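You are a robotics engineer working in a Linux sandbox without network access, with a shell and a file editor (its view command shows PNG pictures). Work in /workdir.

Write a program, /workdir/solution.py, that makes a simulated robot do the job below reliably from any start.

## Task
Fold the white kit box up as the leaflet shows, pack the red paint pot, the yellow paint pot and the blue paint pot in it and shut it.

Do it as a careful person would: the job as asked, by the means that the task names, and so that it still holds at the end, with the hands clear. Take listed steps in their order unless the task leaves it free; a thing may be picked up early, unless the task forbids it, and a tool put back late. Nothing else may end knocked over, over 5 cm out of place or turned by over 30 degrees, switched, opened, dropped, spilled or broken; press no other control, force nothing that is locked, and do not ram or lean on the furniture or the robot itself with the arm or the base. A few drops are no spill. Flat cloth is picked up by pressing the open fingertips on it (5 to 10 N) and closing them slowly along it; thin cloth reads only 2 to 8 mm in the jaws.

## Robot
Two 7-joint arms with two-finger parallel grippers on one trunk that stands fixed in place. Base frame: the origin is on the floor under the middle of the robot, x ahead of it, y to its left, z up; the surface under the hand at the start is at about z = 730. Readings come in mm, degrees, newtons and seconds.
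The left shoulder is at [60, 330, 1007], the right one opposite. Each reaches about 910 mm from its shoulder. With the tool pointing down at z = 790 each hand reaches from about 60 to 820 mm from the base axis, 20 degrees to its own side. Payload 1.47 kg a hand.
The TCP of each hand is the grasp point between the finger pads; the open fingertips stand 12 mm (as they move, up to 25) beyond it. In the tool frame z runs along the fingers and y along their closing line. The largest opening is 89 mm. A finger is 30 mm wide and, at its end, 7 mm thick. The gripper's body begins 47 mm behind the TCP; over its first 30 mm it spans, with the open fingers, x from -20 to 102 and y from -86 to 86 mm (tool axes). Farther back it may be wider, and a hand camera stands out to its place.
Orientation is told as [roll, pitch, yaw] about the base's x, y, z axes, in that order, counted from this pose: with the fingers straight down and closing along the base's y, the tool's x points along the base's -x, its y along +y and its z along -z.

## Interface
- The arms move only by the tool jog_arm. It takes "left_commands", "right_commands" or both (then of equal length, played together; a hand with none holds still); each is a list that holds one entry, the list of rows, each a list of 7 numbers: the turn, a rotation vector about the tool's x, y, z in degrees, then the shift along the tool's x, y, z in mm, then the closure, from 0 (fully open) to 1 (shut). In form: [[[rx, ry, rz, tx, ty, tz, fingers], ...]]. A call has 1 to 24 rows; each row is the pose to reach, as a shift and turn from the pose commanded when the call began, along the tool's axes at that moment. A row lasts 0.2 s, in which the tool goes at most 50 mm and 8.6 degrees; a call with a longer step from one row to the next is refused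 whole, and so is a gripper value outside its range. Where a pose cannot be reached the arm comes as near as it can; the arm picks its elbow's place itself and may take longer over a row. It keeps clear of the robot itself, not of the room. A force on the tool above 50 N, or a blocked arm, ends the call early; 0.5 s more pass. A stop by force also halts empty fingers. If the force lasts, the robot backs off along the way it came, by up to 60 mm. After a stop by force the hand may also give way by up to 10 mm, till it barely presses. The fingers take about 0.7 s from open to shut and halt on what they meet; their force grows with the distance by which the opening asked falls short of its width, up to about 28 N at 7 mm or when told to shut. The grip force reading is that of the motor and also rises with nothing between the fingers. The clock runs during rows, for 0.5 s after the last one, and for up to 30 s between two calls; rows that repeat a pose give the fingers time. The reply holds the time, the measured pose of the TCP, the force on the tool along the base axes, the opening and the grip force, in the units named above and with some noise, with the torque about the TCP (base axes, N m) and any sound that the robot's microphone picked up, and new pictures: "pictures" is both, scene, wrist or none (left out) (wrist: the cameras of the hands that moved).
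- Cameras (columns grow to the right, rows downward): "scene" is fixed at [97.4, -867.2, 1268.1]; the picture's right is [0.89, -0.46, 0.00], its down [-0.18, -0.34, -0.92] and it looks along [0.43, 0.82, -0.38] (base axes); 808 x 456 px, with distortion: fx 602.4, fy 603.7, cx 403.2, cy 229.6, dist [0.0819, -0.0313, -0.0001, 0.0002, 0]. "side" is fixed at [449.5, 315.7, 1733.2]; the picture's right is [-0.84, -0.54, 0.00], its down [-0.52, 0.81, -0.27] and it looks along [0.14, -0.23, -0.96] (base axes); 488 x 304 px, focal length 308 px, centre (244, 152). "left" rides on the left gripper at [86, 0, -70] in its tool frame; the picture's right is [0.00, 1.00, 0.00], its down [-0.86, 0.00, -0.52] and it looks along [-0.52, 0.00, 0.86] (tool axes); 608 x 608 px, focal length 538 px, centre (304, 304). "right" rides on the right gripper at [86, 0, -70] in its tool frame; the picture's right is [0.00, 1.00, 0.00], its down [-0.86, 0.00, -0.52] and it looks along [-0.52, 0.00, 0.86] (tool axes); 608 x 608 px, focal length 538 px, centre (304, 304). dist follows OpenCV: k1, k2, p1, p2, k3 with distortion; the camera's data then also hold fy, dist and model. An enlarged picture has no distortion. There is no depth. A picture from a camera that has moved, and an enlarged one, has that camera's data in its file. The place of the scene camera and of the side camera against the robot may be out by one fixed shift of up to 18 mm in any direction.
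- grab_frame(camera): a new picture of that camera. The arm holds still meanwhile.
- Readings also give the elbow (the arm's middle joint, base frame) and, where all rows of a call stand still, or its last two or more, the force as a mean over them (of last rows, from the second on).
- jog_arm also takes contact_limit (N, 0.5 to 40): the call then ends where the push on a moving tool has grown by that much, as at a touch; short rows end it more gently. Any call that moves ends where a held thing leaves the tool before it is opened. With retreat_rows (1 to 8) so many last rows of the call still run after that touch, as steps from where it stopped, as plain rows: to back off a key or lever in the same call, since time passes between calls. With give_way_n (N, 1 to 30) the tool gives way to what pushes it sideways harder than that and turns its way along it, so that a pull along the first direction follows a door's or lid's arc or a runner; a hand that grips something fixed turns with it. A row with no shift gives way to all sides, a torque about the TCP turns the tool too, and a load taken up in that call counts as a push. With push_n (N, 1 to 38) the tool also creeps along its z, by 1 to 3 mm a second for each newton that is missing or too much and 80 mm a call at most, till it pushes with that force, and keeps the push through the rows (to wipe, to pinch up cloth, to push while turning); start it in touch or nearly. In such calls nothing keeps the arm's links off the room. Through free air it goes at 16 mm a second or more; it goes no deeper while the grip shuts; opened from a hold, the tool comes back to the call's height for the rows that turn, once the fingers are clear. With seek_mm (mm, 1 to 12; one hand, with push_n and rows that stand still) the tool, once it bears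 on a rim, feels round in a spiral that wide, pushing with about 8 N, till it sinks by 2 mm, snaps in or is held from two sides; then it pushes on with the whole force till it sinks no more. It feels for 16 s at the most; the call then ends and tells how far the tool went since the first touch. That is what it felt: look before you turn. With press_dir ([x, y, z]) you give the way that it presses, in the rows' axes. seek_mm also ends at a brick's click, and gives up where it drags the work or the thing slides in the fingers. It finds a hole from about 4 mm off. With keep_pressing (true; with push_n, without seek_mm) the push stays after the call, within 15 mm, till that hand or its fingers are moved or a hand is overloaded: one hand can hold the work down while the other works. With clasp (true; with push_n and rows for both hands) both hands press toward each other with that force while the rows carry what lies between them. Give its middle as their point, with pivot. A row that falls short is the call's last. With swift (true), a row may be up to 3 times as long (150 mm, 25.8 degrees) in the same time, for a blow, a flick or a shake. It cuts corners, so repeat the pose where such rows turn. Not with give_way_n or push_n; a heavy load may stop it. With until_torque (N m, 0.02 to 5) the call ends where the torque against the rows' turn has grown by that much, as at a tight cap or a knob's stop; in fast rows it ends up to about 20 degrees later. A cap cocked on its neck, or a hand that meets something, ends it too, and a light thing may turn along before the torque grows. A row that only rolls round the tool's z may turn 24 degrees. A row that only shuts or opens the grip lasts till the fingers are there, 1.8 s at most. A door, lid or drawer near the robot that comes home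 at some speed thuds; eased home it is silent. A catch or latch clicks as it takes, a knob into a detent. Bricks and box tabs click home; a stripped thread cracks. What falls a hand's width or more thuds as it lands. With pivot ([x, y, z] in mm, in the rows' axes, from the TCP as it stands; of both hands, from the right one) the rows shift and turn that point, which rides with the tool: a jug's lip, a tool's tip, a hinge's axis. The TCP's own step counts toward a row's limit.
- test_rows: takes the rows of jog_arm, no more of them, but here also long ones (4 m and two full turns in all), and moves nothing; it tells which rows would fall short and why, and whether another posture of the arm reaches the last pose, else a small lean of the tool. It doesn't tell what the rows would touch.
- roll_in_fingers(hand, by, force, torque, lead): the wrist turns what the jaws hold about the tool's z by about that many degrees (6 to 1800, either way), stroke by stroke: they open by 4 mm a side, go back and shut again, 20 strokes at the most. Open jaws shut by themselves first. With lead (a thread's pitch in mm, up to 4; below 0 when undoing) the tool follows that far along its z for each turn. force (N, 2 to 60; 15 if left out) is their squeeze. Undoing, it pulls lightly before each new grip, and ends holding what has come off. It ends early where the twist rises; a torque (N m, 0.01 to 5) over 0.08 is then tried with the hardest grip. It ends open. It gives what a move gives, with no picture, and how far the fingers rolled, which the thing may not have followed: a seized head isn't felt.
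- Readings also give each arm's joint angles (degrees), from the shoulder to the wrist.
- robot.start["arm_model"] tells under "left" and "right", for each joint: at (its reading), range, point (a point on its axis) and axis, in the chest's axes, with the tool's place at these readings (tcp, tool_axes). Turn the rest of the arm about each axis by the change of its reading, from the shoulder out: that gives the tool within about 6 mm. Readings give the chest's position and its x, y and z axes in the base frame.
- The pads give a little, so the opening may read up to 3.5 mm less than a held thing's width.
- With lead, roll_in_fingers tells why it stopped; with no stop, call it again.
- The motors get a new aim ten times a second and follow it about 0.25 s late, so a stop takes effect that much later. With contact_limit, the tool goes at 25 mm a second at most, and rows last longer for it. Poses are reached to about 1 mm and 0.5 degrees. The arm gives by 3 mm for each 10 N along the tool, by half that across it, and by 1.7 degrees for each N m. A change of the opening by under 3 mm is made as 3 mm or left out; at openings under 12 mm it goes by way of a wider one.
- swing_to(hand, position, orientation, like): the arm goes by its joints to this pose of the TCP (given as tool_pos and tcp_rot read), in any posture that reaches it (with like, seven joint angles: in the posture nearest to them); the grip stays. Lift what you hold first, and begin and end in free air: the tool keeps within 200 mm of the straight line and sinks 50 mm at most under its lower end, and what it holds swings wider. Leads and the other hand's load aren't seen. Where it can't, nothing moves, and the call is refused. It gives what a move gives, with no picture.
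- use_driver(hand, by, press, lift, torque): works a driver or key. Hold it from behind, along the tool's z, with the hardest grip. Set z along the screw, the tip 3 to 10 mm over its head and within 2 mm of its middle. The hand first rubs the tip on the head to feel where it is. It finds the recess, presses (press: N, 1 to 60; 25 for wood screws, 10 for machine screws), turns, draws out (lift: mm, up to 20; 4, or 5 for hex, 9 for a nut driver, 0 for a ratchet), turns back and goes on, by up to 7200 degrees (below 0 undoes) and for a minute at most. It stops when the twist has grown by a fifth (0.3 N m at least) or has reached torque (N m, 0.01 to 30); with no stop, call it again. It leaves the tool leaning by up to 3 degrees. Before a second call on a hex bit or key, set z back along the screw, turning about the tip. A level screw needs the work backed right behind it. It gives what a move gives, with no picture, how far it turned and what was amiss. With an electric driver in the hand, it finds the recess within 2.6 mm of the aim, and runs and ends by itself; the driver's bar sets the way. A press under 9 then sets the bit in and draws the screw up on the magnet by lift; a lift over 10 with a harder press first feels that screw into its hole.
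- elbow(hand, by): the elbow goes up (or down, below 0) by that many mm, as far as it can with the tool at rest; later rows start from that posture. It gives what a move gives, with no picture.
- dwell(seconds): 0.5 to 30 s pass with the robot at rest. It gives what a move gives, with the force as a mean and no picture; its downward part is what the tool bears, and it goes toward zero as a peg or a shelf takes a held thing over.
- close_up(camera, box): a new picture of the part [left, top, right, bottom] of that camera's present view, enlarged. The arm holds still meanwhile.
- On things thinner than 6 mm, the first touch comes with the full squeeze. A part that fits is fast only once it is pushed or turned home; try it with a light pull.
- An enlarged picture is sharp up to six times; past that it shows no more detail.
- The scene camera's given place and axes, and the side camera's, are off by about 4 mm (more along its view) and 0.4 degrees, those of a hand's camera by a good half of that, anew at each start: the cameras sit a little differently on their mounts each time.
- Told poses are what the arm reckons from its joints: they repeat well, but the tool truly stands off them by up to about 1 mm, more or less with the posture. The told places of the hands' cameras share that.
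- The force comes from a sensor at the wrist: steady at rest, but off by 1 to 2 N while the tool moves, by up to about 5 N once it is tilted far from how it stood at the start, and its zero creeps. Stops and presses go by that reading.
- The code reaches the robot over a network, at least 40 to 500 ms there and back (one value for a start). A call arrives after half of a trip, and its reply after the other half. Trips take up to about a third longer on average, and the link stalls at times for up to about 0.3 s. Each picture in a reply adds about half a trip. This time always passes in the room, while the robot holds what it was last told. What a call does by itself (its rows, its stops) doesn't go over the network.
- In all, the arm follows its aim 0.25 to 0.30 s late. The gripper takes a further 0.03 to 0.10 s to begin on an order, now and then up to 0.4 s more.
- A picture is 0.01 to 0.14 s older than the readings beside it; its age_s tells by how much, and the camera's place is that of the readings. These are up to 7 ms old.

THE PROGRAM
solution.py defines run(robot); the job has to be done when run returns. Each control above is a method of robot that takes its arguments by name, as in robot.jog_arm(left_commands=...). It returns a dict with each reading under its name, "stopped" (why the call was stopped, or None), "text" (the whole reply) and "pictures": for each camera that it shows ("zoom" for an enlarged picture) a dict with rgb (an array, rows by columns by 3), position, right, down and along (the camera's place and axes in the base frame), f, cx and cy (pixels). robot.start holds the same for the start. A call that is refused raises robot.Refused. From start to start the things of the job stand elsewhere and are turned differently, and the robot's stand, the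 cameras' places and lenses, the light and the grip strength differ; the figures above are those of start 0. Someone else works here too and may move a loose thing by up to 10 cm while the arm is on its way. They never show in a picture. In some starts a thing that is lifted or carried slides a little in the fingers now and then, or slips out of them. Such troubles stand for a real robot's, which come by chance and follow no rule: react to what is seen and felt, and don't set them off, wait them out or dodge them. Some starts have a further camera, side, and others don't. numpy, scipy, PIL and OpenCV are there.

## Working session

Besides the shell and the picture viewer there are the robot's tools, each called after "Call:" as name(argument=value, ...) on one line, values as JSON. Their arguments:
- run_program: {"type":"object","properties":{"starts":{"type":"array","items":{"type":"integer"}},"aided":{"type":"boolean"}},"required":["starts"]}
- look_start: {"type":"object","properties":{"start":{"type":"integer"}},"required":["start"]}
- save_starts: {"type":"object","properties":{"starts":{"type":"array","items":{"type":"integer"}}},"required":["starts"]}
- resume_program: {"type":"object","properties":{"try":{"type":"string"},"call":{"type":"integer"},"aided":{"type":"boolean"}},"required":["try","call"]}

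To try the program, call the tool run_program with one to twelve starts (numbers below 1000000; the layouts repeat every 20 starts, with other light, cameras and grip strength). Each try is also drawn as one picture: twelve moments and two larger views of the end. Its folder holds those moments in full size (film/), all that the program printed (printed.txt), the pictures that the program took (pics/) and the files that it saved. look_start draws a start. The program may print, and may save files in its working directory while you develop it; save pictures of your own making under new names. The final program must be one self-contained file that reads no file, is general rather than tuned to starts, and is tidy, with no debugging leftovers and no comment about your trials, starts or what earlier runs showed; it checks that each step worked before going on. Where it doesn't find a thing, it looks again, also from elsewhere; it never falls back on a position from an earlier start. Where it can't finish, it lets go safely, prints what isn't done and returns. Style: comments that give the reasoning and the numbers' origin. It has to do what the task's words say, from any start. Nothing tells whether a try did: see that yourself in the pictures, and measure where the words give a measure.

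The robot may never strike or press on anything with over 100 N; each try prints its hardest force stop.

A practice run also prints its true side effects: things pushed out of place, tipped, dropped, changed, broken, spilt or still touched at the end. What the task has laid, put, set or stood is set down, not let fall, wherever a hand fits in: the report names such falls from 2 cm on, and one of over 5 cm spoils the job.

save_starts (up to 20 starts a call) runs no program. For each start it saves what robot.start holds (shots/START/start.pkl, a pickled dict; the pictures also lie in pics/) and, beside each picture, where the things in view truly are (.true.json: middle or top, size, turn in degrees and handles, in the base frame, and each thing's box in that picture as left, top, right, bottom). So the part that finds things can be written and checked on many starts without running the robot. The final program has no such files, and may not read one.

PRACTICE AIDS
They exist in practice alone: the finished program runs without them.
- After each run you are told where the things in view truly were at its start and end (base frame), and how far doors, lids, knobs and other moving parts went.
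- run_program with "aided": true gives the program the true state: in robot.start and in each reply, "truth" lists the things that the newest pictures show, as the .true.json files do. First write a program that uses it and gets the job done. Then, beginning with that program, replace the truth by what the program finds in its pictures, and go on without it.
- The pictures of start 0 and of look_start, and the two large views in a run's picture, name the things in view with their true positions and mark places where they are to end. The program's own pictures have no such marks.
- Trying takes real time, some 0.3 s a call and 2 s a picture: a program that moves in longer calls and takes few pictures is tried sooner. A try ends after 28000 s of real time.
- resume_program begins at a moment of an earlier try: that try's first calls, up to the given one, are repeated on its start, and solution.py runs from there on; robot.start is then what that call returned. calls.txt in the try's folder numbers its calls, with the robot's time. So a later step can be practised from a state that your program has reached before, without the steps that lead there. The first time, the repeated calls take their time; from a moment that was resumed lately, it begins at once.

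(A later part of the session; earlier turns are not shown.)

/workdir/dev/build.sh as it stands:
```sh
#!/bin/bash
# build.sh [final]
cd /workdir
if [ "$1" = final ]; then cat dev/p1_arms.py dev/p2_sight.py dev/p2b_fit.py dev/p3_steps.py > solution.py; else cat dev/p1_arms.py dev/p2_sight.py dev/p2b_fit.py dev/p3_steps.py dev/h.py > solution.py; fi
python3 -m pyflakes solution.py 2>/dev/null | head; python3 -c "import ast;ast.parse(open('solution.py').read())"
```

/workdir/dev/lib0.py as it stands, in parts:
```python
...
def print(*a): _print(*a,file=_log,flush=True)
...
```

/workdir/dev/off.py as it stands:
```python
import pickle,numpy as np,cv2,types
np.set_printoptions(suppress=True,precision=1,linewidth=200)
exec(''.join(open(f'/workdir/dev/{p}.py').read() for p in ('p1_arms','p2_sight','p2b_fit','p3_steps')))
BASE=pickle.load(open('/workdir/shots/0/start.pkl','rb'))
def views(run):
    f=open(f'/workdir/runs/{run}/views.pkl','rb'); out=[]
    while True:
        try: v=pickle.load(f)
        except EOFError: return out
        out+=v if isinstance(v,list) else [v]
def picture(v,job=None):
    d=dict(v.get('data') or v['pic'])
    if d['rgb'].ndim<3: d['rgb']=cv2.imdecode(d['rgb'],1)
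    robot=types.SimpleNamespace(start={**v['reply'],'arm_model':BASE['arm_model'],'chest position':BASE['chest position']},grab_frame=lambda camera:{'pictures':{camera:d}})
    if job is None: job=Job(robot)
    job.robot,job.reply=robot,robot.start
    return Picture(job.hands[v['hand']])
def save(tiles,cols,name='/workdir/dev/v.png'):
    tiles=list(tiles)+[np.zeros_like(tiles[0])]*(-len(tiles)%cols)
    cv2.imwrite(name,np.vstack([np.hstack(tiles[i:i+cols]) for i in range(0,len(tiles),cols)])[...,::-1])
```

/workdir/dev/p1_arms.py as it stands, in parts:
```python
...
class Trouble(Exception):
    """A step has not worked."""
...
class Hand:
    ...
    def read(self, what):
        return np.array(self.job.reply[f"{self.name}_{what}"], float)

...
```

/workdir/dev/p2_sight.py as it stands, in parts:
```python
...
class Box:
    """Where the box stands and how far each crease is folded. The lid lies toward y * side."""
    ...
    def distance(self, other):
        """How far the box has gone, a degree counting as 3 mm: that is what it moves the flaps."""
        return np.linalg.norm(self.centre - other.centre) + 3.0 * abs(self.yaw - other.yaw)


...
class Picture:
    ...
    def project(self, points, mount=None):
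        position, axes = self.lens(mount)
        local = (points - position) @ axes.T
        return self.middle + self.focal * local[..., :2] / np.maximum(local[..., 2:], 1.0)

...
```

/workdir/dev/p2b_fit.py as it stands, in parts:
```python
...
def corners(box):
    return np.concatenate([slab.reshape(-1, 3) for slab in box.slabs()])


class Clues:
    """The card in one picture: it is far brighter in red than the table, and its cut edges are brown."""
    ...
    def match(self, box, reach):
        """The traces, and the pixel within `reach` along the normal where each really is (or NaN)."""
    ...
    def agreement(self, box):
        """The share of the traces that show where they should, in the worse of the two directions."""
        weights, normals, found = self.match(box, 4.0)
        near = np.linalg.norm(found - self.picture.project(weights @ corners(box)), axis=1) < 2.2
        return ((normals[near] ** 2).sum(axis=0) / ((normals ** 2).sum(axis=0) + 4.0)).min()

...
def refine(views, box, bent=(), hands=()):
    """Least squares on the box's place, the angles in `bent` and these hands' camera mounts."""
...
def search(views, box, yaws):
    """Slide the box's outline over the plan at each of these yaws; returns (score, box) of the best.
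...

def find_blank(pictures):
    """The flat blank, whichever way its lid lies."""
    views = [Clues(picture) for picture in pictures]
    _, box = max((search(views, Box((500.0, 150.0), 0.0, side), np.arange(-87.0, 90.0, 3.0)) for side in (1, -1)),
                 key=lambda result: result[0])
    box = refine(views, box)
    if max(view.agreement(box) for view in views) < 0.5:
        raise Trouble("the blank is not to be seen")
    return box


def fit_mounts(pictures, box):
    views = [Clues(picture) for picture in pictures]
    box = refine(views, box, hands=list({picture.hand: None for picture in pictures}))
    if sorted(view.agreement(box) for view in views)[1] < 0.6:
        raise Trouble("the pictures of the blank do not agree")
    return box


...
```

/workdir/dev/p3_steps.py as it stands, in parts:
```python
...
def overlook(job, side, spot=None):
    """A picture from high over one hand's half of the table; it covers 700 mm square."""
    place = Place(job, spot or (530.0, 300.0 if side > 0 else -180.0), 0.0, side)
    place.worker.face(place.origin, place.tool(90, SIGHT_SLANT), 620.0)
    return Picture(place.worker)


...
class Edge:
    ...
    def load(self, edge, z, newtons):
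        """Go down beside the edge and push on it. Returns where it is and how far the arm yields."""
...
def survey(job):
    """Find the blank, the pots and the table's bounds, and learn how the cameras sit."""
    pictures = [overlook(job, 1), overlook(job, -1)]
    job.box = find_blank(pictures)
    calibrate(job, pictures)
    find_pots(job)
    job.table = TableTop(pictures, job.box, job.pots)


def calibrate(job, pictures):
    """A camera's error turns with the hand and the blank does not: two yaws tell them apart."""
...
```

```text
truly, at the start (base frame, mm): white kit box middle [495.0, 72.0, 731.0], turned -3.0 degrees; red paint pot middle [639.0, -172.0, 744.0], turned -26.0 degrees; white kit box inside top [495.0, 74.0, 733.0], turned -3.0 degrees; yellow paint pot middle [330.0, -146.0, 744.0], turned 1.0 degrees; blue paint pot middle [493.0, -189.0, 744.0], turned 90.0 degrees; white kit box inner wall middle [487.0, -100.0, 731.0], turned to -0.0 degrees (shut 90.0, open 0.0); white kit box left side middle [372.0, 78.0, 731.0], turned to 0.0 degrees (shut 90.0, open 0.0); white kit box back wall middle [500.0, 186.0, 731.0], turned to -0.0 degrees (shut 90.0, open 0.0); white kit box wall top middle [488.0, -71.0, 731.0], turned to -0.0 degrees (shut 90.0, open 0.0); white kit box left back ear middle [377.0, 190.0, 731.0], turned to 0.0 degrees (shut 90.0, open 0.0); white kit box front wall middle [490.0, -41.0, 731.0], turned to -0.0 degrees (shut 90.0, open 0.0); white kit box right front ear middle [613.0, -46.0, 731.0], turned to -0.0 degrees (shut 90.0, open 0.0); white kit box left front ear middle [367.0, -35.0, 731.0], turned to -0.0 degrees (shut 90.0, open 0.0); white kit box right side middle [618.0, 67.0, 731.0], turned to -0.0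 degrees (shut 90.0, open 0.0); white kit box lid middle [504.0, 293.0, 731.0], turned to 0.0 degrees (shut 90.0, open 0.0); white kit box right back ear middle [623.0, 179.0, 731.0], turned to 0.0 degrees (shut 90.0, open 0.0)
truly, at the end (base frame, mm): white kit box middle [495.0, 72.0, 731.0], turned -3.0 degrees; red paint pot middle [639.0, -172.0, 744.0], turned -26.0 degrees; white kit box inside top [495.0, 74.0, 733.0], turned -3.0 degrees; yellow paint pot middle [330.0, -146.0, 744.0], turned 1.0 degrees; blue paint pot middle [493.0, -189.0, 744.0], turned 90.0 degrees
truly, parts that move: white kit box inner wall turns from 90 (shut) to 0 (open) degrees: -0 at the start, -0 to -0 on the way, -0 at the end; white kit box left side turns from 90 (shut) to 0 (open) degrees: 0 at the start, 0 to 0 on the way, 0 at the end; white kit box back wall turns from 90 (shut) to 0 (open) degrees: -0 at the start, -0 to -0 on the way, -0 at the end; white kit box wall top turns from 90 (shut) to 0 (open) degrees: -0 at the start, -0 to -0 on the way, -0 at the end; white kit box left back ear turns from 90 (shut) to 0 (open) degrees: 0 at the start, 0 to 0 on the way, 0 at the end; white kit box front wall turns from 90 (shut) to 0 (open) degrees: -0 at the start, -0 to -0 on the way, -0 at the end; white kit box right front ear turns from 90 (shut) to 0 (open) degrees: -0 at the start, -0 to -0 on the way, -0 at the end; white kit box left front ear turns from 90 (shut) to 0 (open) degrees: -0 at the start, -0 to -0 on the way, -0 at the end
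Could not find the things: the blank is not to be seen.
Could not find the things: the blank is not to be seen.
Could not find the things: the blank is not to be seen.
Not done: find the things, clear the way, fold up the near side, fold up the far side, fold in the back ears, fold in the front ears, keep the way clear, fold and lock the front wall, fold up the lid's flap, fold up the far wing, fold up the near wing, pack the red pot, pack the yellow pot, pack the blue pot, count the pots, shut the lid.

start 49: the program ran to its end; ended at 919 s after 432 calls; force stops 0; side effects: none; picture: runs/047_start49/film.png
truly, at the start (base frame, mm): white kit box middle [519.0, 236.0, 731.0], turned 0.0 degrees; red paint pot middle [467.0, -87.0, 744.0], turned 96.0 degrees; white kit box inside top [519.0, 238.0, 733.0], turned 0.0 degrees; yellow paint pot middle [624.0, -29.0, 744.0], turned -147.0 degrees; blue paint pot middle [646.0, -115.0, 744.0], turned -120.0 degrees; white kit box left side middle [396.0, 236.0, 731.0], turned to 0.0 degrees (shut 90.0, open 0.0); white kit box left back ear middle [396.0, 348.0, 731.0], turned to 0.0 degrees (shut 90.0, open 0.0); white kit box inner wall middle [519.0, 63.0, 731.0], turned to -0.0 degrees (shut 90.0, open 0.0); white kit box left front ear middle [396.0, 123.0, 731.0], turned to -0.0 degrees (shut 90.0, open 0.0); white kit box wall top middle [519.0, 93.0, 731.0], turned to -0.0 degrees (shut 90.0, open 0.0); white kit box back wall middle [519.0, 349.0, 731.0], turned to -0.0 degrees (shut 90.0, open 0.0); white kit box front wall middle [519.0, 123.0, 731.0], turned to -0.0 degrees (shut 90.0, open 0.0); white kit box left lid wing middle [406.0, 461.0, 731.0], turned to 0.0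 degrees (shut 90.0, open 0.0); white kit box lid middle [519.0, 457.0, 731.0], turned to 0.0 degrees (shut 90.0, open 0.0); white kit box right side middle [642.0, 236.0, 731.0], turned to 0.0 degrees (shut 90.0, open 0.0); white kit box right front ear middle [642.0, 123.0, 731.0], turned to -0.0 degrees (shut 90.0, open 0.0)
truly, at the end (base frame, mm): white kit box middle [430.0, 29.0, 731.0], turned 1.0 degrees; red paint pot middle [477.0, 58.0, 747.0], turned 83.0 degrees; white kit box inside top [430.0, 31.0, 733.0], turned 1.0 degrees; yellow paint pot middle [383.0, 59.0, 747.0], turned -156.0 degrees; blue paint pot middle [431.0, 6.0, 747.0], turned -128.0 degrees; white kit box left front ear middle [363.0, -55.0, 758.0], turned to 89.6 degrees (shut 90.0, open 0.0); white kit box wall top middle [431.0, -55.0, 785.0], turned to 87.5 degrees (shut 90.0, open 0.0); white kit box front wall middle [431.0, -58.0, 758.0], turned to 89.5 degrees (shut 90.0, open 0.0); white kit box inner wall middle [431.0, -51.0, 759.0], turned to 91.7 degrees (shut 90.0, open 0.0); white kit box lid flap middle [431.0, -46.0, 756.0], turned to 85.2 degrees (shut 90.0, open 0.0); white kit box left side middle [333.0, 28.0, 758.0], turned to 89.7 degrees (shut 90.0, open 0.0); white kit box left lid wing middle [340.0, 33.0, 761.0], turned to 96.7 degrees (shut 90.0, open 0.0); white kit box lid middle [430.0, 36.0, 781.0], turned to 94.5 degrees (shut 90.0, open 0.0); white kit box right front ear middle [498.0, -54.0, 758.0], turned to 89.6 degrees (shut 90.0, open 0.0); white kit box left back ear middle [362.0, 112.0, 758.0], turned to 89.5 degrees (shut 90.0, open 0.0); white kit box right lid wing middle [519.0, 34.0, 761.0], turned to 97.5 degrees (shut 90.0, open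 0.0)
truly, parts that move: white kit box left side turns from 90 (shut) to 0 (open) degrees: 0 at the start, 0 to 143.9 on the way, 89.7 at the end; white kit box left back ear turns from 90 (shut) to 0 (open) degrees: 0 at the start, -21.3 to 163.2 on the way, 89.5 at the end; white kit box inner wall turns from 90 (shut) to 0 (open) degrees: -0 at the start, -0 to 122.4 on the way, 91.7 at the end; white kit box left front ear turns from 90 (shut) to 0 (open) degrees: -0 at the start, -21.4 to 162.6 on the way, 89.6 at the end; white kit box wall top turns from 90 (shut) to 0 (open) degrees: -0 at the start, -0 to 89.2 on the way, 87.5 at the end; white kit box back wall turns from 90 (shut) to 0 (open) degrees: -0 at the start, -0.2 to 90.5 on the way, 87.8 at the end; white kit box front wall turns from 90 (shut) to 0 (open) degrees: -0 at the start, -0.1 to 90.5 on the way, 89.5 at the end; white kit box left lid wing turns from 90 (shut) to 0 (open) degrees: 0 at the start, 0 to 168.5 on the way, 96.7 at the end
The box is folded, packed and shut.

start 51: the program ran to its end; ended at 923 s after 433 calls; force stops 0; side effects: none; picture: runs/047_start51/film.png
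truly, at the start (base frame, mm): white kit box middle [514.0, 169.0, 731.0], turned 4.0 degrees; red paint pot middle [410.0, -97.0, 744.0], turned -21.0 degrees; white kit box inside top [514.0, 171.0, 733.0], turned 4.0 degrees; yellow paint pot middle [524.0, -170.0, 744.0], turned 107.0 degrees; blue paint pot middle [613.0, -211.0, 744.0], turned -79.0 degrees; white kit box left side middle [391.0, 161.0, 731.0], turned to 0.0 degrees (shut 90.0, open 0.0); white kit box left front ear middle [399.0, 49.0, 731.0], turned to -0.0 degrees (shut 90.0, open 0.0); white kit box left back ear middle [384.0, 274.0, 731.0], turned to 0.0 degrees (shut 90.0, open 0.0); white kit box front wall middle [521.0, 56.0, 731.0], turned to -0.0 degrees (shut 90.0, open 0.0); white kit box back wall middle [507.0, 282.0, 731.0], turned to -0.0 degrees (shut 90.0, open 0.0); white kit box wall top middle [523.0, 26.0, 731.0], turned to -0.0 degrees (shut 90.0, open 0.0); white kit box inner wall middle [525.0, -3.0, 731.0], turned to -0.0 degrees (shut 90.0, open 0.0); white kit box right side middle [637.0, 177.0, 731.0], turned to 0.0 degrees (shut 90.0, open 0.0); white kit box left lid wing middle [387.0, 386.0, 731.0], turned to 0.0 degrees (shut 90.0, open 0.0); white kit box right front ear middle [644.0, 65.0, 731.0], turned to -0.0 degrees (shut 90.0, open 0.0); white kit box right back ear middle [630.0, 289.0, 731.0], turned to 0.0 degrees (shut 90.0, open 0.0)
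truly, at the end (base frame, mm): white kit box middle [463.0, 30.0, 731.0], turned 2.0 degrees; red paint pot middle [509.0, 61.0, 747.0], turned -29.0 degrees; white kit box inside top [463.0, 32.0, 733.0], turned 2.0 degrees; yellow paint pot middle [415.0, 57.0, 747.0], turned 102.0 degrees; blue paint pot middle [465.0, 7.0, 747.0], turned -78.0 degrees; white kit box left front ear middle [398.0, -55.0, 758.0], turned to 89.6 degrees (shut 90.0, open 0.0); white kit box wall top middle [465.0, -54.0, 785.0], turned to 86.5 degrees (shut 90.0, open 0.0); white kit box front wall middle [466.0, -57.0, 758.0], turned to 89.5 degrees (shut 90.0, open 0.0); white kit box inner wall middle [465.0, -50.0, 759.0], turned to 92.7 degrees (shut 90.0, open 0.0); white kit box lid flap middle [465.0, -45.0, 756.0], turned to 85.2 degrees (shut 90.0, open 0.0); white kit box left side middle [367.0, 27.0, 758.0], turned to 89.7 degrees (shut 90.0, open 0.0); white kit box left lid wing middle [374.0, 32.0, 761.0], turned to 97.0 degrees (shut 90.0, open 0.0); white kit box lid middle [463.0, 37.0, 781.0], turned to 94.5 degrees (shut 90.0, open 0.0); white kit box right front ear middle [533.0, -52.0, 758.0], turned to 89.6 degrees (shut 90.0, open 0.0); white kit box left back ear middle [394.0, 112.0, 758.0], turned to 89.5 degrees (shut 90.0, open 0.0); white kit box right lid wing middle [553.0, 37.0, 761.0], turned to 96.0 degrees (shut 90.0, open 0.0)
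truly, parts that move: white kit box left side turns from 90 (shut) to 0 (open) degrees: 0 at the start, 0 to 143.7 on the way, 89.7 at the end; white kit box left front ear turns from 90 (shut) to 0 (open) degrees: -0 at the start, -20.7 to 164.6 on the way, 89.6 at the end; white kit box left back ear turns from 90 (shut) to 0 (open) degrees: 0 at the start, -20.7 to 164.2 on the way, 89.5 at the end; white kit box front wall turns from 90 (shut) to 0 (open) degrees: -0 at the start, -0.1 to 90.5 on the way, 89.5 at the end; white kit box back wall turns from 90 (shut) to 0 (open) degrees: -0 at the start, -0.4 to 90.5 on the way, 87.8 at the end; white kit box wall top turns from 90 (shut) to 0 (open) degrees: -0 at the start, -0 to 87.2 on the way, 86.5 at the end; white kit box inner wall turns from 90 (shut) to 0 (open) degrees: -0 at the start, -0 to 123.5 on the way, 92.7 at the end; white kit box right side turns from 90 (shut) to 0 (open) degrees: 0 at the start, 0 to 140.8 on the way, 89.7 at the end
The box is folded, packed and shut.

start 56: the program ran to its end; ended at 971 s after 431 calls; force stops 0; side effects: none; picture: runs/047_start56/film.png
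truly, at the start (base frame, mm): white kit box middle [511.0, 281.0, 731.0], turned 168.0 degrees; red paint pot middle [507.0, -151.0, 744.0], turned 13.0 degrees; white kit box inside top [510.0, 279.0, 733.0], turned 168.0 degrees; yellow paint pot middle [613.0, -135.0, 744.0], turned -135.0 degrees; blue paint pot middle [705.0, -179.0, 744.0], turned -50.0 degrees; white kit box right side middle [390.0, 306.0, 731.0], turned to 0.0 degrees (shut 90.0, open 0.0); white kit box back wall middle [487.0, 170.0, 731.0], turned to -0.0 degrees (shut 90.0, open 0.0); white kit box right back ear middle [367.0, 196.0, 731.0], turned to 0.0 degrees (shut 90.0, open 0.0); white kit box front wall middle [534.0, 391.0, 731.0], turned to -0.0 degrees (shut 90.0, open 0.0); white kit box right front ear middle [414.0, 416.0, 731.0], turned to -0.0 degrees (shut 90.0, open 0.0); white kit box left side middle [631.0, 255.0, 731.0], turned to 0.0 degrees (shut 90.0, open 0.0); white kit box wall top middle [540.0, 421.0, 731.0], turned to -0.0 degrees (shut 90.0, open 0.0); white kit box left back ear middle [608.0, 145.0, 731.0], turned to 0.0 degrees (shut 90.0, open 0.0); white kit box lid middle [465.0, 64.0, 731.0], turned to -0.0 degrees (shut 90.0, open 0.0); white kit box inner wall middle [546.0, 449.0, 731.0], turned to -0.0 degrees (shut 90.0, open 0.0); white kit box right lid wing middle [354.0, 84.0, 731.0], turned to 0.0 degrees (shut 90.0, open 0.0)
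truly, at the end (base frame, mm): white kit box middle [462.0, 188.0, 731.0], turned -178.0 degrees; red paint pot middle [511.0, 161.0, 747.0], turned 8.0 degrees; yellow paint pot middle [418.0, 159.0, 747.0], turned -140.0 degrees; blue paint pot middle [461.0, 210.0, 747.0], turned -49.0 degrees; white kit box right front ear middle [392.0, 270.0, 758.0], turned to 89.6 degrees (shut 90.0, open 0.0); white kit box wall top middle [459.0, 272.0, 785.0], turned to 87.0 degrees (shut 90.0, open 0.0); white kit box front wall middle [459.0, 275.0, 758.0], turned to 89.5 degrees (shut 90.0, open 0.0); white kit box inner wall middle [460.0, 268.0, 759.0], turned to 92.2 degrees (shut 90.0, open 0.0); white kit box lid flap middle [460.0, 263.0, 756.0], turned to 85.2 degrees (shut 90.0, open 0.0); white kit box right side middle [365.0, 186.0, 758.0], turned to 89.7 degrees (shut 90.0, open 0.0); white kit box right lid wing middle [372.0, 181.0, 761.0], turned to 96.3 degrees (shut 90.0, open 0.0); white kit box lid middle [462.0, 181.0, 781.0], turned to 94.5 degrees (shut 90.0, open 0.0); white kit box left front ear middle [527.0, 273.0, 758.0], turned to 89.6 degrees (shut 90.0, open 0.0); white kit box right back ear middle [397.0, 103.0, 758.0], turned to 89.5 degrees (shut 90.0, open 0.0); white kit box left lid wing middle [552.0, 186.0, 761.0], turned to 96.2 degrees (shut 90.0, open 0.0); white kit box back wall middle [464.0, 101.0, 758.0], turned to 87.8 degrees (shut 90.0, open 0.0)
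truly, parts that move: white kit box right side turns from 90 (shut) to 0 (open) degrees: 0 at the start, 0 to 143.9 on the way, 89.7 at the end; white kit box back wall turns from 90 (shut) to 0 (open) degrees: -0 at the start, -0.1 to 90.5 on the way, 87.8 at the end; white kit box right back ear turns from 90 (shut) to 0 (open) degrees: 0 at the start, -21.4 to 163.6 on the way, 89.5 at the end; white kit box front wall turns from 90 (shut) to 0 (open) degrees: -0 at the start, -0.1 to 90.5 on the way, 89.5 at the end; white kit box right front ear turns from 90 (shut) to 0 (open) degrees: -0 at the start, -21.4 to 164.7 on the way, 89.6 at the end; white kit box left side turns from 90 (shut) to 0 (open) degrees: 0 at the start, 0 to 140.8 on the way, 89.7 at the end; white kit box wall top turns from 90 (shut) to 0 (open) degrees: -0 at the start, -0 to 88.4 on the way, 87 at the end; white kit box left back ear turns from 90 (shut) to 0 (open) degrees: 0 at the start, -12.8 to 162.8 on the way, 89.5 at the end
The box is folded, packed and shut.
```

```bash
cd /workdir && cp solution.py dev/fallback_047.py; ls runs/047_start48/pics; cat runs/047_start48/calls.txt; cat dev/mont.py; cd dev; python3 mont.py 2 608 $(ls ../runs/047_start48/pics/*.png | tail -2)
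```

```text
000_left.json
000_left.png
000_right.json
000_right.png
000_scene.json
000_scene.png
000_side.json
000_side.png
005_left.json
005_left.png
007_right.json
007_right.png
008_left.json
008_left.png
010_right.json
010_right.png
011_left.json
011_left.png
012_right.json
012_right.png
1 1.9 s swing_to
2 5.2 s swing_to
3 6.9 s jog_arm
4 7.2 s grab_frame
5 9.1 s jog_arm
6 9.5 s grab_frame
7 11.0 s grab_frame
8 11.6 s grab_frame
9 13.1 s grab_frame
10 13.7 s grab_frame
import sys,glob
from PIL import Image, ImageDraw
# usage: mont.py cols width files...
cols=int(sys.argv[1]); W=int(sys.argv[2]); fs=sys.argv[3:]
ims=[Image.open(f).convert('RGB') for f in fs]
ims=[im.resize((W,int(im.size[1]*W/im.size[0])),Image.LANCZOS) for im in ims]
rows=[ims[i:i+cols] for i in range(0,len(ims),cols)]
H=[max(im.size[1] for im in r) for r in rows]
M=Image.new('RGB',(W*cols,sum(H)))
y=0;k=0
for r,h in zip(rows,H):
    for i,im in enumerate(r):
        M.paste(im,(i*W,y)); ImageDraw.Draw(M).text((i*W+3,y+3),fs[k].split('/')[-1][:-4],fill=(255,255,0)); k+=1
    y+=h
M.save('/workdir/dev/v.png')
```

View /workdir/dev/v.png

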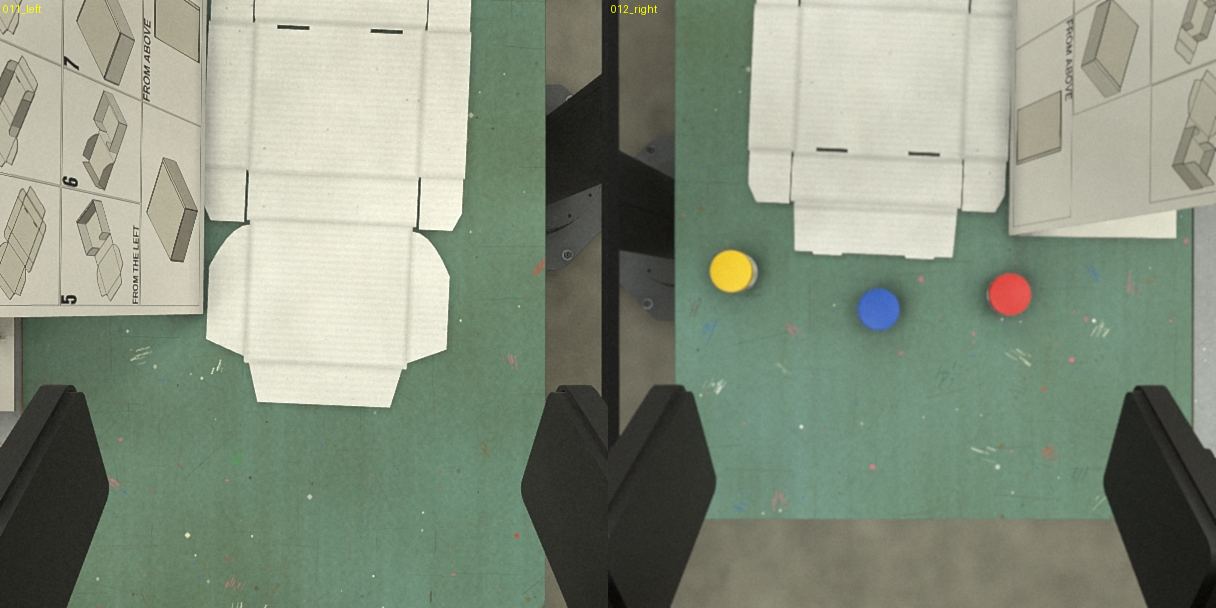

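```bash
cd /workdir/dev && cat t3.py; echo ------; cat t4.py; echo -----; cat ../runs/047_start48/pics/011_left.json; ls
```

```text
from off import *
import sys,time
SH={'near side':'NS','far side':'FS','near back ear':'NBE','far back ear':'FBE','near front ear':'NFE','far front ear':'FFE','front wall':'FW','wall top':'WT','inner wall':'IW','back wall':'BW','lid':'LID','near wing':'NW','far wing':'FWG','flap':'LF'}
def unsure(v): return v['bent'] if isinstance(v['bent'],dict) else {k:v['true'][3][k]//20*20+10 for k in v['bent'][::-1]}
def calib(V):
    job=None; P=[]
    S=[v for v in V if v['who'] in('overlook<survey','calibrate<survey')][:6]
    for v in S: p=picture(v,job); job=p.hand.job; P.append(p)
    t=time.time(); b=find_blank(P[:2]); t1=time.time(); T=Box(*S[0]['true'])
    print('blank',b.centre-T.centre,round(b.yaw-T.yaw,2),b.side==T.side,round(t1-t,1),'s')
    b=fit_mounts(P,b); np.set_printoptions(precision=2)
    print('mounts',b.centre-T.centre,round(b.yaw-T.yaw,2),[h.mount for h in job.hands.values()],[round(Clues(p).agreement(b),2) for p in P],round(time.time()-t1,1),'s'); np.set_printoptions(precision=1)
    return job,b
def draw(view,b,txt=''):
    im=view.picture.rgb.astype(np.uint8).copy(); w,n,f=view.match(b,4.0); px=view.picture.project(w@corners(b))
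    for p,q in zip(px,f): cv2.circle(im,np.round(p).astype(int).tolist(),1,(0,0,255) if np.linalg.norm(p-q)<2.2 else (255,0,0),-1)
    cv2.putText(im,txt,(5,15),0,0.5,(255,255,0),1); return im
if __name__=='__main__':
  for run in sys.argv[1].split(','):
    V=views(run); job,b=calib(V); T=[]; want=[int(a) for a in sys.argv[2].split(',')] if len(sys.argv)>2 else None
    for v in V:
        if not v['who'].startswith('look') or (want and v['call'] not in want): continue
        p=picture(v,job); tr=Box(*v['true']); pr=Box(*v['prior']); t=time.time(); f=fit_box(p,pr,unsure(v)); t=time.time()-t
        view=Clues(p)
        if f is None: print(v['call'],'NONE',round(view.agreement(refine([view],tr,list(v['bent']))),2),v['bent'])
        else: print(v['call'],v['hand'][0],f.centre-tr.centre,round(f.yaw-tr.yaw,1),'ag',round(view.agreement(f),2),' '.join(f'{SH[k]} {f.angles[k]:.0f}/{tr.angles[k]:.0f}' for k in v['bent']),f'{t:.1f}s')
        if want: T.append(draw(view,f or tr,str(v['call'])))
    if want: save(T,3)
------
"""evaluate fit_box on all stored looks; prior = truth-based (previous true angles for the unsure creases)"""
from off import *
import sys,time,glob,os,multiprocessing as mp
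SH={'near side':'NS','far side':'FS','near back ear':'NBE','far back ear':'FBE','near front ear':'NFE','far front ear':'FFE','front wall':'FW','wall top':'WT','inner wall':'IW','back wall':'BW','lid':'LID','near wing':'NW','far wing':'FWG','flap':'LF'}
def setup(V):
    job=None; P=[]
    S=[v for v in V if v['who'] in('overlook<survey','calibrate<survey')][:6]
    for v in S: p=picture(v,job); job=p.hand.job; P.append(p)
    b=find_blank(P[:2]); b=fit_mounts(P,b); pots={}
    for p in P[:2]: pots.update(p.pots())
    job.table=TableTop(P[:2],b,pots); job.box=b
    return job
def one(run):
    cv2.setNumThreads(1); V=views(run); job=setup(V); out=[]; last=None; same=None
    for v in V:
        if not v['who'].startswith('look') or v['true'] is None: continue
        p=picture(v,job); tr=Box(*v['true']); pr=Box(*v['prior']); un=dict(v['bent'])
        if len(un)>6: continue
        if un.get('lid')==93.0: tr=tr.bent({'back wall':88.,'lid':94.})
        if un.get('lid')==12.0: tr=tr.bent({'back wall':37.,'lid':12.})
        if pr.angles['front wall']>100: pr=pr.bent({'front wall':90.})
        if pr.angles['lid']<-3: pr=pr.bent({'lid':0. if 'lid' in un or pr.angles['back wall']<20 else 12.,'back wall':0. if 'lid' in un or pr.angles['back wall']<20 else 37.})
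        t=time.time(); f=fit_box(p,pr,un); t=time.time()-t
        if f is None: out.append((run,v['call'],v['step'],None)); continue
        out.append((run,v['call'],v['step'],np.linalg.norm(f.centre-tr.centre),abs(f.yaw-tr.yaw),Clues(p).agreement(f),{SH[k]:(round(f.angles[k]),round(tr.angles[k])) for k in un},t))
    return out
if __name__=='__main__':
    runs=[os.path.basename(d) for a in sys.argv[1:] for d in sorted(glob.glob(f'/workdir/runs/{a}_start*'))]
    R=sum(mp.Pool().map(one,runs,1),[])
    G=[r for r in R if r[3] is not None]
    print(len(R),'looks; none',len(R)-len(G),'pos mean/max',np.mean([r[3] for r in G]).round(2),max(r[3] for r in G).round(1),'yaw',np.mean([r[4] for r in G]).round(2),'agree pct',np.percentile([r[5] for r in G],[0,1,5,50]).round(2).tolist(),'time',np.mean([r[7] for r in G]).round(2),max(r[7] for r in G))
    for k in SH.values():
        e=[r[6][k][0]-r[6][k][1] for r in G if k in r[6]]
        if e: print(k,len(e),min(e),round(np.mean(e),1),max(e),end=' | ')
    print()
    for r in R:
        if r[3] is None: print(r)
        elif r[3]>3.5 or r[4]>1.3 or r[5]<0.66 or any(abs(a-b)>6 for a,b in r[6].values()): print(r[:3],round(r[3],1),round(r[4],1),round(r[5],2),r[6])
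-----
{"position": [529.7, 300.1, 1351.0], "right": [-1.0, -0.0002, 0.0004], "down": [-0.0002, 1.0, -0.0029], "along": [-0.0004, -0.0029, -1.0], "f": 537.7, "cx": 304.0, "cy": 304.0, "age_s": 0.036}__pycache__
build.sh
core.py
dbg.py
e.py
e_front.py
e_lid0.py
e_wings.py
fallback_038.py
fallback_047.py
fitk.py
geo.py
geo2.py
h.py
kin.py
last.sh
lib0.py
m_scene0.png
m_scene1.png
m_side0.png
m_side1.png
mont.py
off.py
opts.py
p1_arms.py
p2_sight.py
p2b_fit.old
p2b_fit.py
p3_steps.py
rec.py
sum.sh
t1.py
t2.py
t3.py
t4.py
t5.py
t6.py
t_survey.py
v.png
vis.py
```

```bash
cd /workdir/dev && cat off.py; python3 - <<'E'
from off import *
V=views('044_start22')
for v in V[:3]: print(v['call'],v['hand'],v['who'],{k:v['data'][k] for k in v['data'] if k!='rgb'})
E
cat ../runs/047_start48/pics/005_left.json; echo; cat ../runs/047_start48/pics/007_right.json
```

```text
import pickle,numpy as np,cv2,types
np.set_printoptions(suppress=True,precision=1,linewidth=200)
exec(''.join(open(f'/workdir/dev/{p}.py').read() for p in ('p1_arms','p2_sight','p2b_fit','p3_steps')))
BASE=pickle.load(open('/workdir/shots/0/start.pkl','rb'))
def views(run):
    f=open(f'/workdir/runs/{run}/views.pkl','rb'); out=[]
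    while True:
        try: v=pickle.load(f)
        except EOFError: return out
        out+=v if isinstance(v,list) else [v]
def picture(v,job=None):
    d=dict(v.get('data') or v['pic'])
    if d['rgb'].ndim<3: d['rgb']=cv2.imdecode(d['rgb'],1)
    robot=types.SimpleNamespace(start={**v['reply'],'arm_model':BASE['arm_model'],'chest position':BASE['chest position']},grab_frame=lambda camera:{'pictures':{camera:d}})
    if job is None: job=Job(robot)
    job.robot,job.reply=robot,robot.start
    return Picture(job.hands[v['hand']])
def save(tiles,cols,name='/workdir/dev/v.png'):
    tiles=list(tiles)+[np.zeros_like(tiles[0])]*(-len(tiles)%cols)
    cv2.imwrite(name,np.vstack([np.hstack(tiles[i:i+cols]) for i in range(0,len(tiles),cols)])[...,::-1])
4 left overlook<survey {'position': array([ 530.8,  302.2, 1351.2]), 'right': array([-1., -0.,  0.]), 'down': array([-0.,  1., -0.]), 'along': array([-0., -0., -1.]), 'f': 537.7, 'cx': 304.0, 'cy': 304.0, 'age_s': 0.035}
6 right overlook<survey {'position': array([ 531. , -180.9, 1349.7]), 'right': array([1., 0., 0.]), 'down': array([ 0., -1.,  0.]), 'along': array([ 0., -0., -1.]), 'f': 537.7, 'cx': 304.0, 'cy': 304.0, 'age_s': 0.039}
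8 left calibrate<survey {'position': array([ 473.8,  284.7, 1130.8]), 'right': array([-1. ,  0.1,  0. ]), 'down': array([ 0.1,  1. , -0.1]), 'along': array([-0. , -0.1, -1. ]), 'f': 537.7, 'cx': 304.0, 'cy': 304.0, 'age_s': 0.034}
{"position": [529.8, 300.0, 1351.0], "right": [-1.0, -0.0, 0.0005], "down": [-0.0, 1.0, -0.003], "along": [-0.0005, -0.003, -1.0], "f": 537.7, "cx": 304.0, "cy": 304.0, "age_s": 0.045}
{"position": [529.5, -179.7, 1350.0], "right": [1.0, 0.0001, 0.0008], "down": [0.0001, -1.0, -0.0006], "along": [0.0008, 0.0006, -1.0], "f": 537.7, "cx": 304.0, "cy": 304.0, "age_s": 0.032}
```

```bash
cd /workdir/dev && cat > t7.py <<'E'
from off import *
import sys,json,glob
from PIL import Image
REF=views('044_start22')[:2]
def first_two(run):
    job=None;P=[]
    for ref,n in zip(REF,('005_left','007_right')):
        d=json.load(open(f'/workdir/runs/{run}/pics/{n}.json')); d['rgb']=np.array(Image.open(f'/workdir/runs/{run}/pics/{n}.png').convert('RGB'))
        p=picture({**ref,'data':d},job); job=p.hand.job; P.append(p)
    return P
def draw(view,b,txt=''):
    im=view.picture.rgb.astype(np.uint8).copy(); w,n,f=view.match(b,4.0); px=view.picture.project(w@corners(b))
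    for p,q in zip(px,f): cv2.circle(im,np.round(p).astype(int).tolist(),1,(0,0,255) if np.linalg.norm(p-q)<2.2 else (255,0,0),-1)
    cv2.putText(im,txt,(5,15),0,0.5,(255,255,0),1); return im
if __name__=='__main__':
    P=first_two(sys.argv[1]); V=[Clues(p) for p in P]
    R=[search(V, Box((500.0, 150.0), 0.0, side), np.arange(-87.0, 90.0, 3.0)) for side in (1,-1)]
    for s,b in R: print(s,b.centre,b.yaw,b.side)
    b=max(R,key=lambda r:r[0])[1]; b=refine(V,b); print(b.centre,b.yaw,[v.agreement(b) for v in V])
    save([draw(v,b) for v in V]+[np.dstack([(v.card*127+128).astype(np.uint8)]*3) for v in V],2)
E
python3 t7.py 047_start48
```

```text
1239.7968 [489.  66.] -3.0 1
812.43256 [504. 216.] -6.0 -1
[492.5  65.6] -2.044151145319651 [np.float64(0.46061277546594553), np.float64(0.002593011745570437)]
```

View /workdir/dev/v.png

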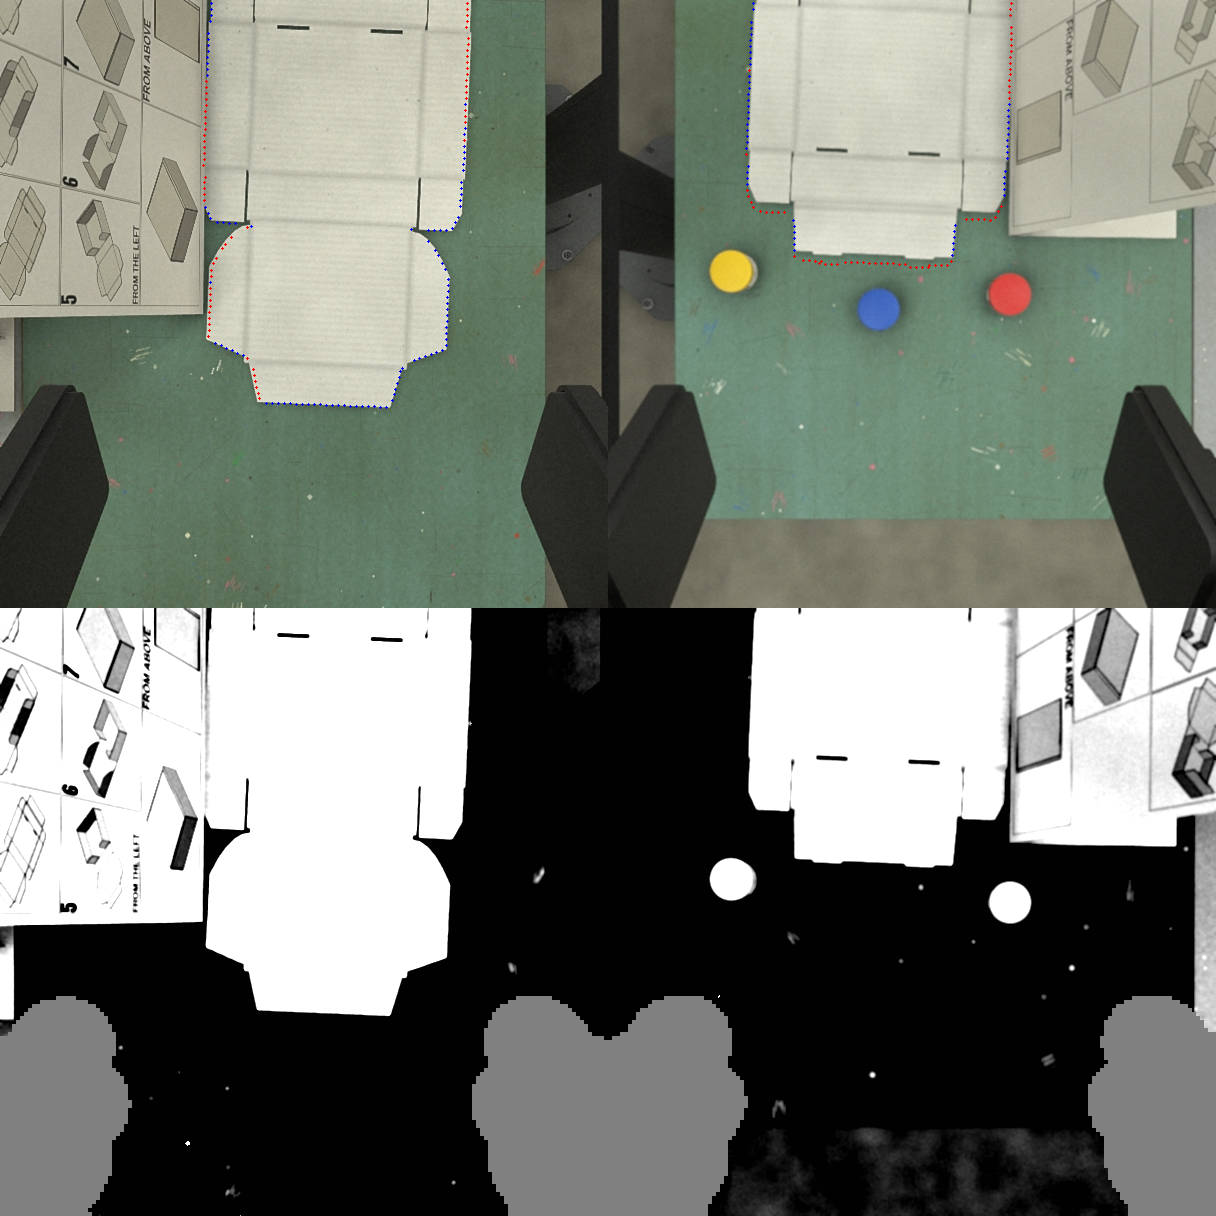

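```bash
cd /workdir && python3 - <<'E'
p='dev/p2b_fit.py'
s=open(p).read()
old=s[s.index('def find_blank'):s.index('def fit_mounts')]
new='''def find_blank(pictures):
    """The flat blank, whichever way its lid lies, or None.

    Each picture is fitted by itself: until their mounts are known, two cameras may differ by 10 mm."""
    views = [Clues(picture) for picture in pictures]
    _, box = max((search(views, Box((500.0, 150.0), 0.0, side), np.arange(-87.0, 90.0, 3.0)) for side in (1, -1)),
                 key=lambda result: result[0])
    view, box = max(((view, refine([view], box)) for view in views), key=lambda fit: fit[0].agreement(fit[1]))
    return box if view.agreement(box) > 0.5 else None


'''
s=s.replace(old,new)
open(p,'w').write(s)
p='dev/p3_steps.py'
s=open(p).read()
s=s.replace('''    pictures = [overlook(job, 1), overlook(job, -1)]
    job.box = find_blank(pictures)
    calibrate(job, pictures)
''','''    for left, right in ((None, None), ((480.0, 160.0), None), (None, (500.0, 30.0))):
        pictures = [overlook(job, 1, left), overlook(job, -1, right)]
        job.box = find_blank(pictures)
        if job.box:
            break
    else:
        raise Trouble("the blank is not to be seen")
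    calibrate(job, pictures)
''')
open(p,'w').write(s)
E
cd dev; cat > t8.py <<'E'
"""Monte Carlo on camera mounts for the survey"""
from off import *
import sys,glob,os,multiprocessing as mp
def load(S,err=None):
    job=None;P=[]
    for v in S:
        v=dict(v); d=dict(v['data'])
        if err is not None:
            true,new=err[v['hand']]; A=np.array([d['right'],d['down'],d['along']]); p=d['position']+true[:3]@A; A=Rotation.from_rotvec(true[3:],degrees=True).as_matrix()@A
            p=p+new[:3]@A; A=Rotation.from_rotvec(new[3:],degrees=True).as_matrix()@A
            d.update(position=p,right=A[0],down=A[1],along=A[2]); v['data']=d
        p=picture(v,job); job=p.hand.job; P.append(p)
    return job,P
def one(run):
    cv2.setNumThreads(1); S=[v for v in views(run) if v['who'] in('overlook<survey','calibrate<survey')][:6]
    job,P=load(S); b0=fit_mounts(P,find_blank(P[:2])); M={n:h.mount.copy() for n,h in job.hands.items()}
    rng=np.random.default_rng(abs(hash(run))%1000); out=[]
    for k in range(int(sys.argv[1])):
        job,P=load(S,{n:(M[n],rng.normal(size=6)*[3,3,4.5,.3,.3,.3]) for n in M}); b=find_blank(P[:2])
        if b is None: out.append((run,'NONE')); continue
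        a0=max(Clues(p).agreement(refine([Clues(p)],b)) for p in P[:2])
        try: b=fit_mounts(P,b)
        except Trouble: out.append((run,'MOUNTS')); continue
        out.append((run,round(a0,2),round(sorted(Clues(p).agreement(b) for p in P)[1],2),round(b.distance(b0),1)))
    return out,M
if __name__=='__main__':
    runs=[os.path.basename(d) for a in sys.argv[2:] for d in sorted(glob.glob(f'/workdir/runs/{a}_start*'))]
    Z=mp.Pool().map(one,runs,1); R=sum([z[0] for z in Z],[])
    np.set_printoptions(precision=2); print('mount sd',np.std([m for z in Z for m in z[1].values()],axis=0))
    G=[r for r in R if len(r)>2]; print(len(R),[r for r in R if len(r)==2])
    for i in (1,2,3): print(np.percentile([r[i] for r in G],[0,5,50,95,100]))
    print([r for r in G if r[1]<0.62 or r[2]<0.7 or r[3]>4])
E
nproc; python3 - <<'E'
from t7 import *
P=first_two('047_start48'); b=find_blank(P); print(b.centre,b.yaw,[Clues(p).agreement(refine([Clues(p)],b)) for p in P])
E
time python3 t8.py 4 044 039
```

```text
2
[494.5  75.5] -2.550845245964518 [np.float64(0.5416622163040719), np.float64(0.7521732016130948)]
mount sd [1.29 1.32 2.91 0.1  0.15 0.17]
96 []
[0.55 0.74 0.89 0.95 0.96]
[0.76 0.82 0.9  0.91 0.92]
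[0.1 0.1 0.3 0.9 1.1]
[('044_start24', np.float64(0.56), np.float64(0.76), np.float64(0.2)), ('039_start5', np.float64(0.55), np.float64(0.78), np.float64(0.6))]
real	2m12.023s
user	4m19.953s
sys	0m0.897s
```

```bash
cd /workdir && sed -i 's/return box if view.agreement(box) > 0.5 else None/return box if view.agreement(box) > 0.4 else None/' dev/p2b_fit.py && dev/build.sh final; grep -n -i -B6 -A22 "left the tool\|stop" runs/047_start42/calls.txt | tail -60; ls runs/047_start42/pics | grep png | tail -22 | tr '\n' ' '; ls runs/047_start42/film; cat runs/047_start42/printed.txt
```

```text
314_left.png 336_left.png 340_left.png 344_left.png 365_left.png 371_right.png 377_left.png 384_right.png 386_right.png 396_right.png 398_right.png 404_left.png 411_right.png 413_right.png 420_left.png 427_right.png 430_left.png 431_left.png 434_left.png 464_left.png 466_left.png 487_right.png 00_0s.png
01_40s.png
02_75s.png
03_99s.png
04_150s.png
05_215s.png
06_305s.png
07_427s.png
08_594s.png
09_695s.png
10_814s.png
11_927s.png
Could not pack the yellow pot: what the right hand held has slipped from it.
The box is folded, packed and shut.
```

View /workdir/runs/047_start42/film.png

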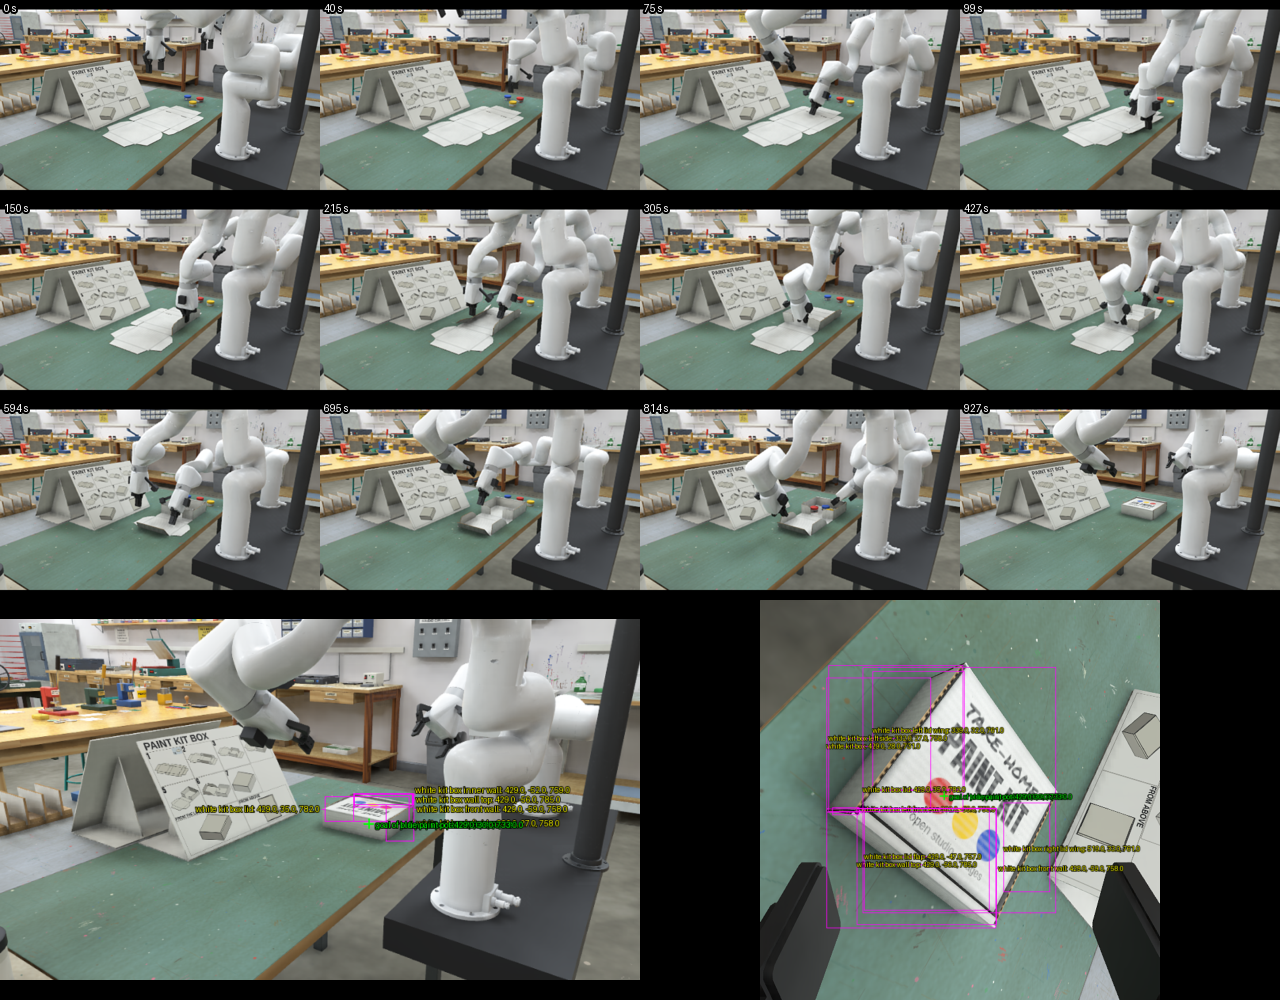

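```bash
cd /workdir/dev && R=../runs/047_start42; python3 mont.py 3 400 $R/pics/{384_right,386_right,396_right,398_right,404_left,411_right}.png; sed -n '338,362p' $R/calls.txt | tr '\n' ';'
```

```text
338 728.5 s jog_arm;339 732.2 s jog_arm;340 733.9 s jog_arm;341 735.3 s jog_arm;342 737.1 s jog_arm;343 738.5 s jog_arm;344 739.5 s jog_arm;345 740.6 s jog_arm;346 740.8 s grab_frame;347 742.0 s jog_arm;348 742.1 s grab_frame;349 743.3 s jog_arm;350 746.2 s jog_arm;351 747.9 s jog_arm;352 749.5 s jog_arm;353 752.4 s jog_arm;354 752.7 s grab_frame;355 754.7 s jog_arm;356 758.7 s jog_arm;357 759.6 s jog_arm;358 761.3 s jog_arm;359 762.7 s jog_arm;360 764.4 s jog_arm;361 764.5 s grab_frame;362 766.8 s jog_arm;
```

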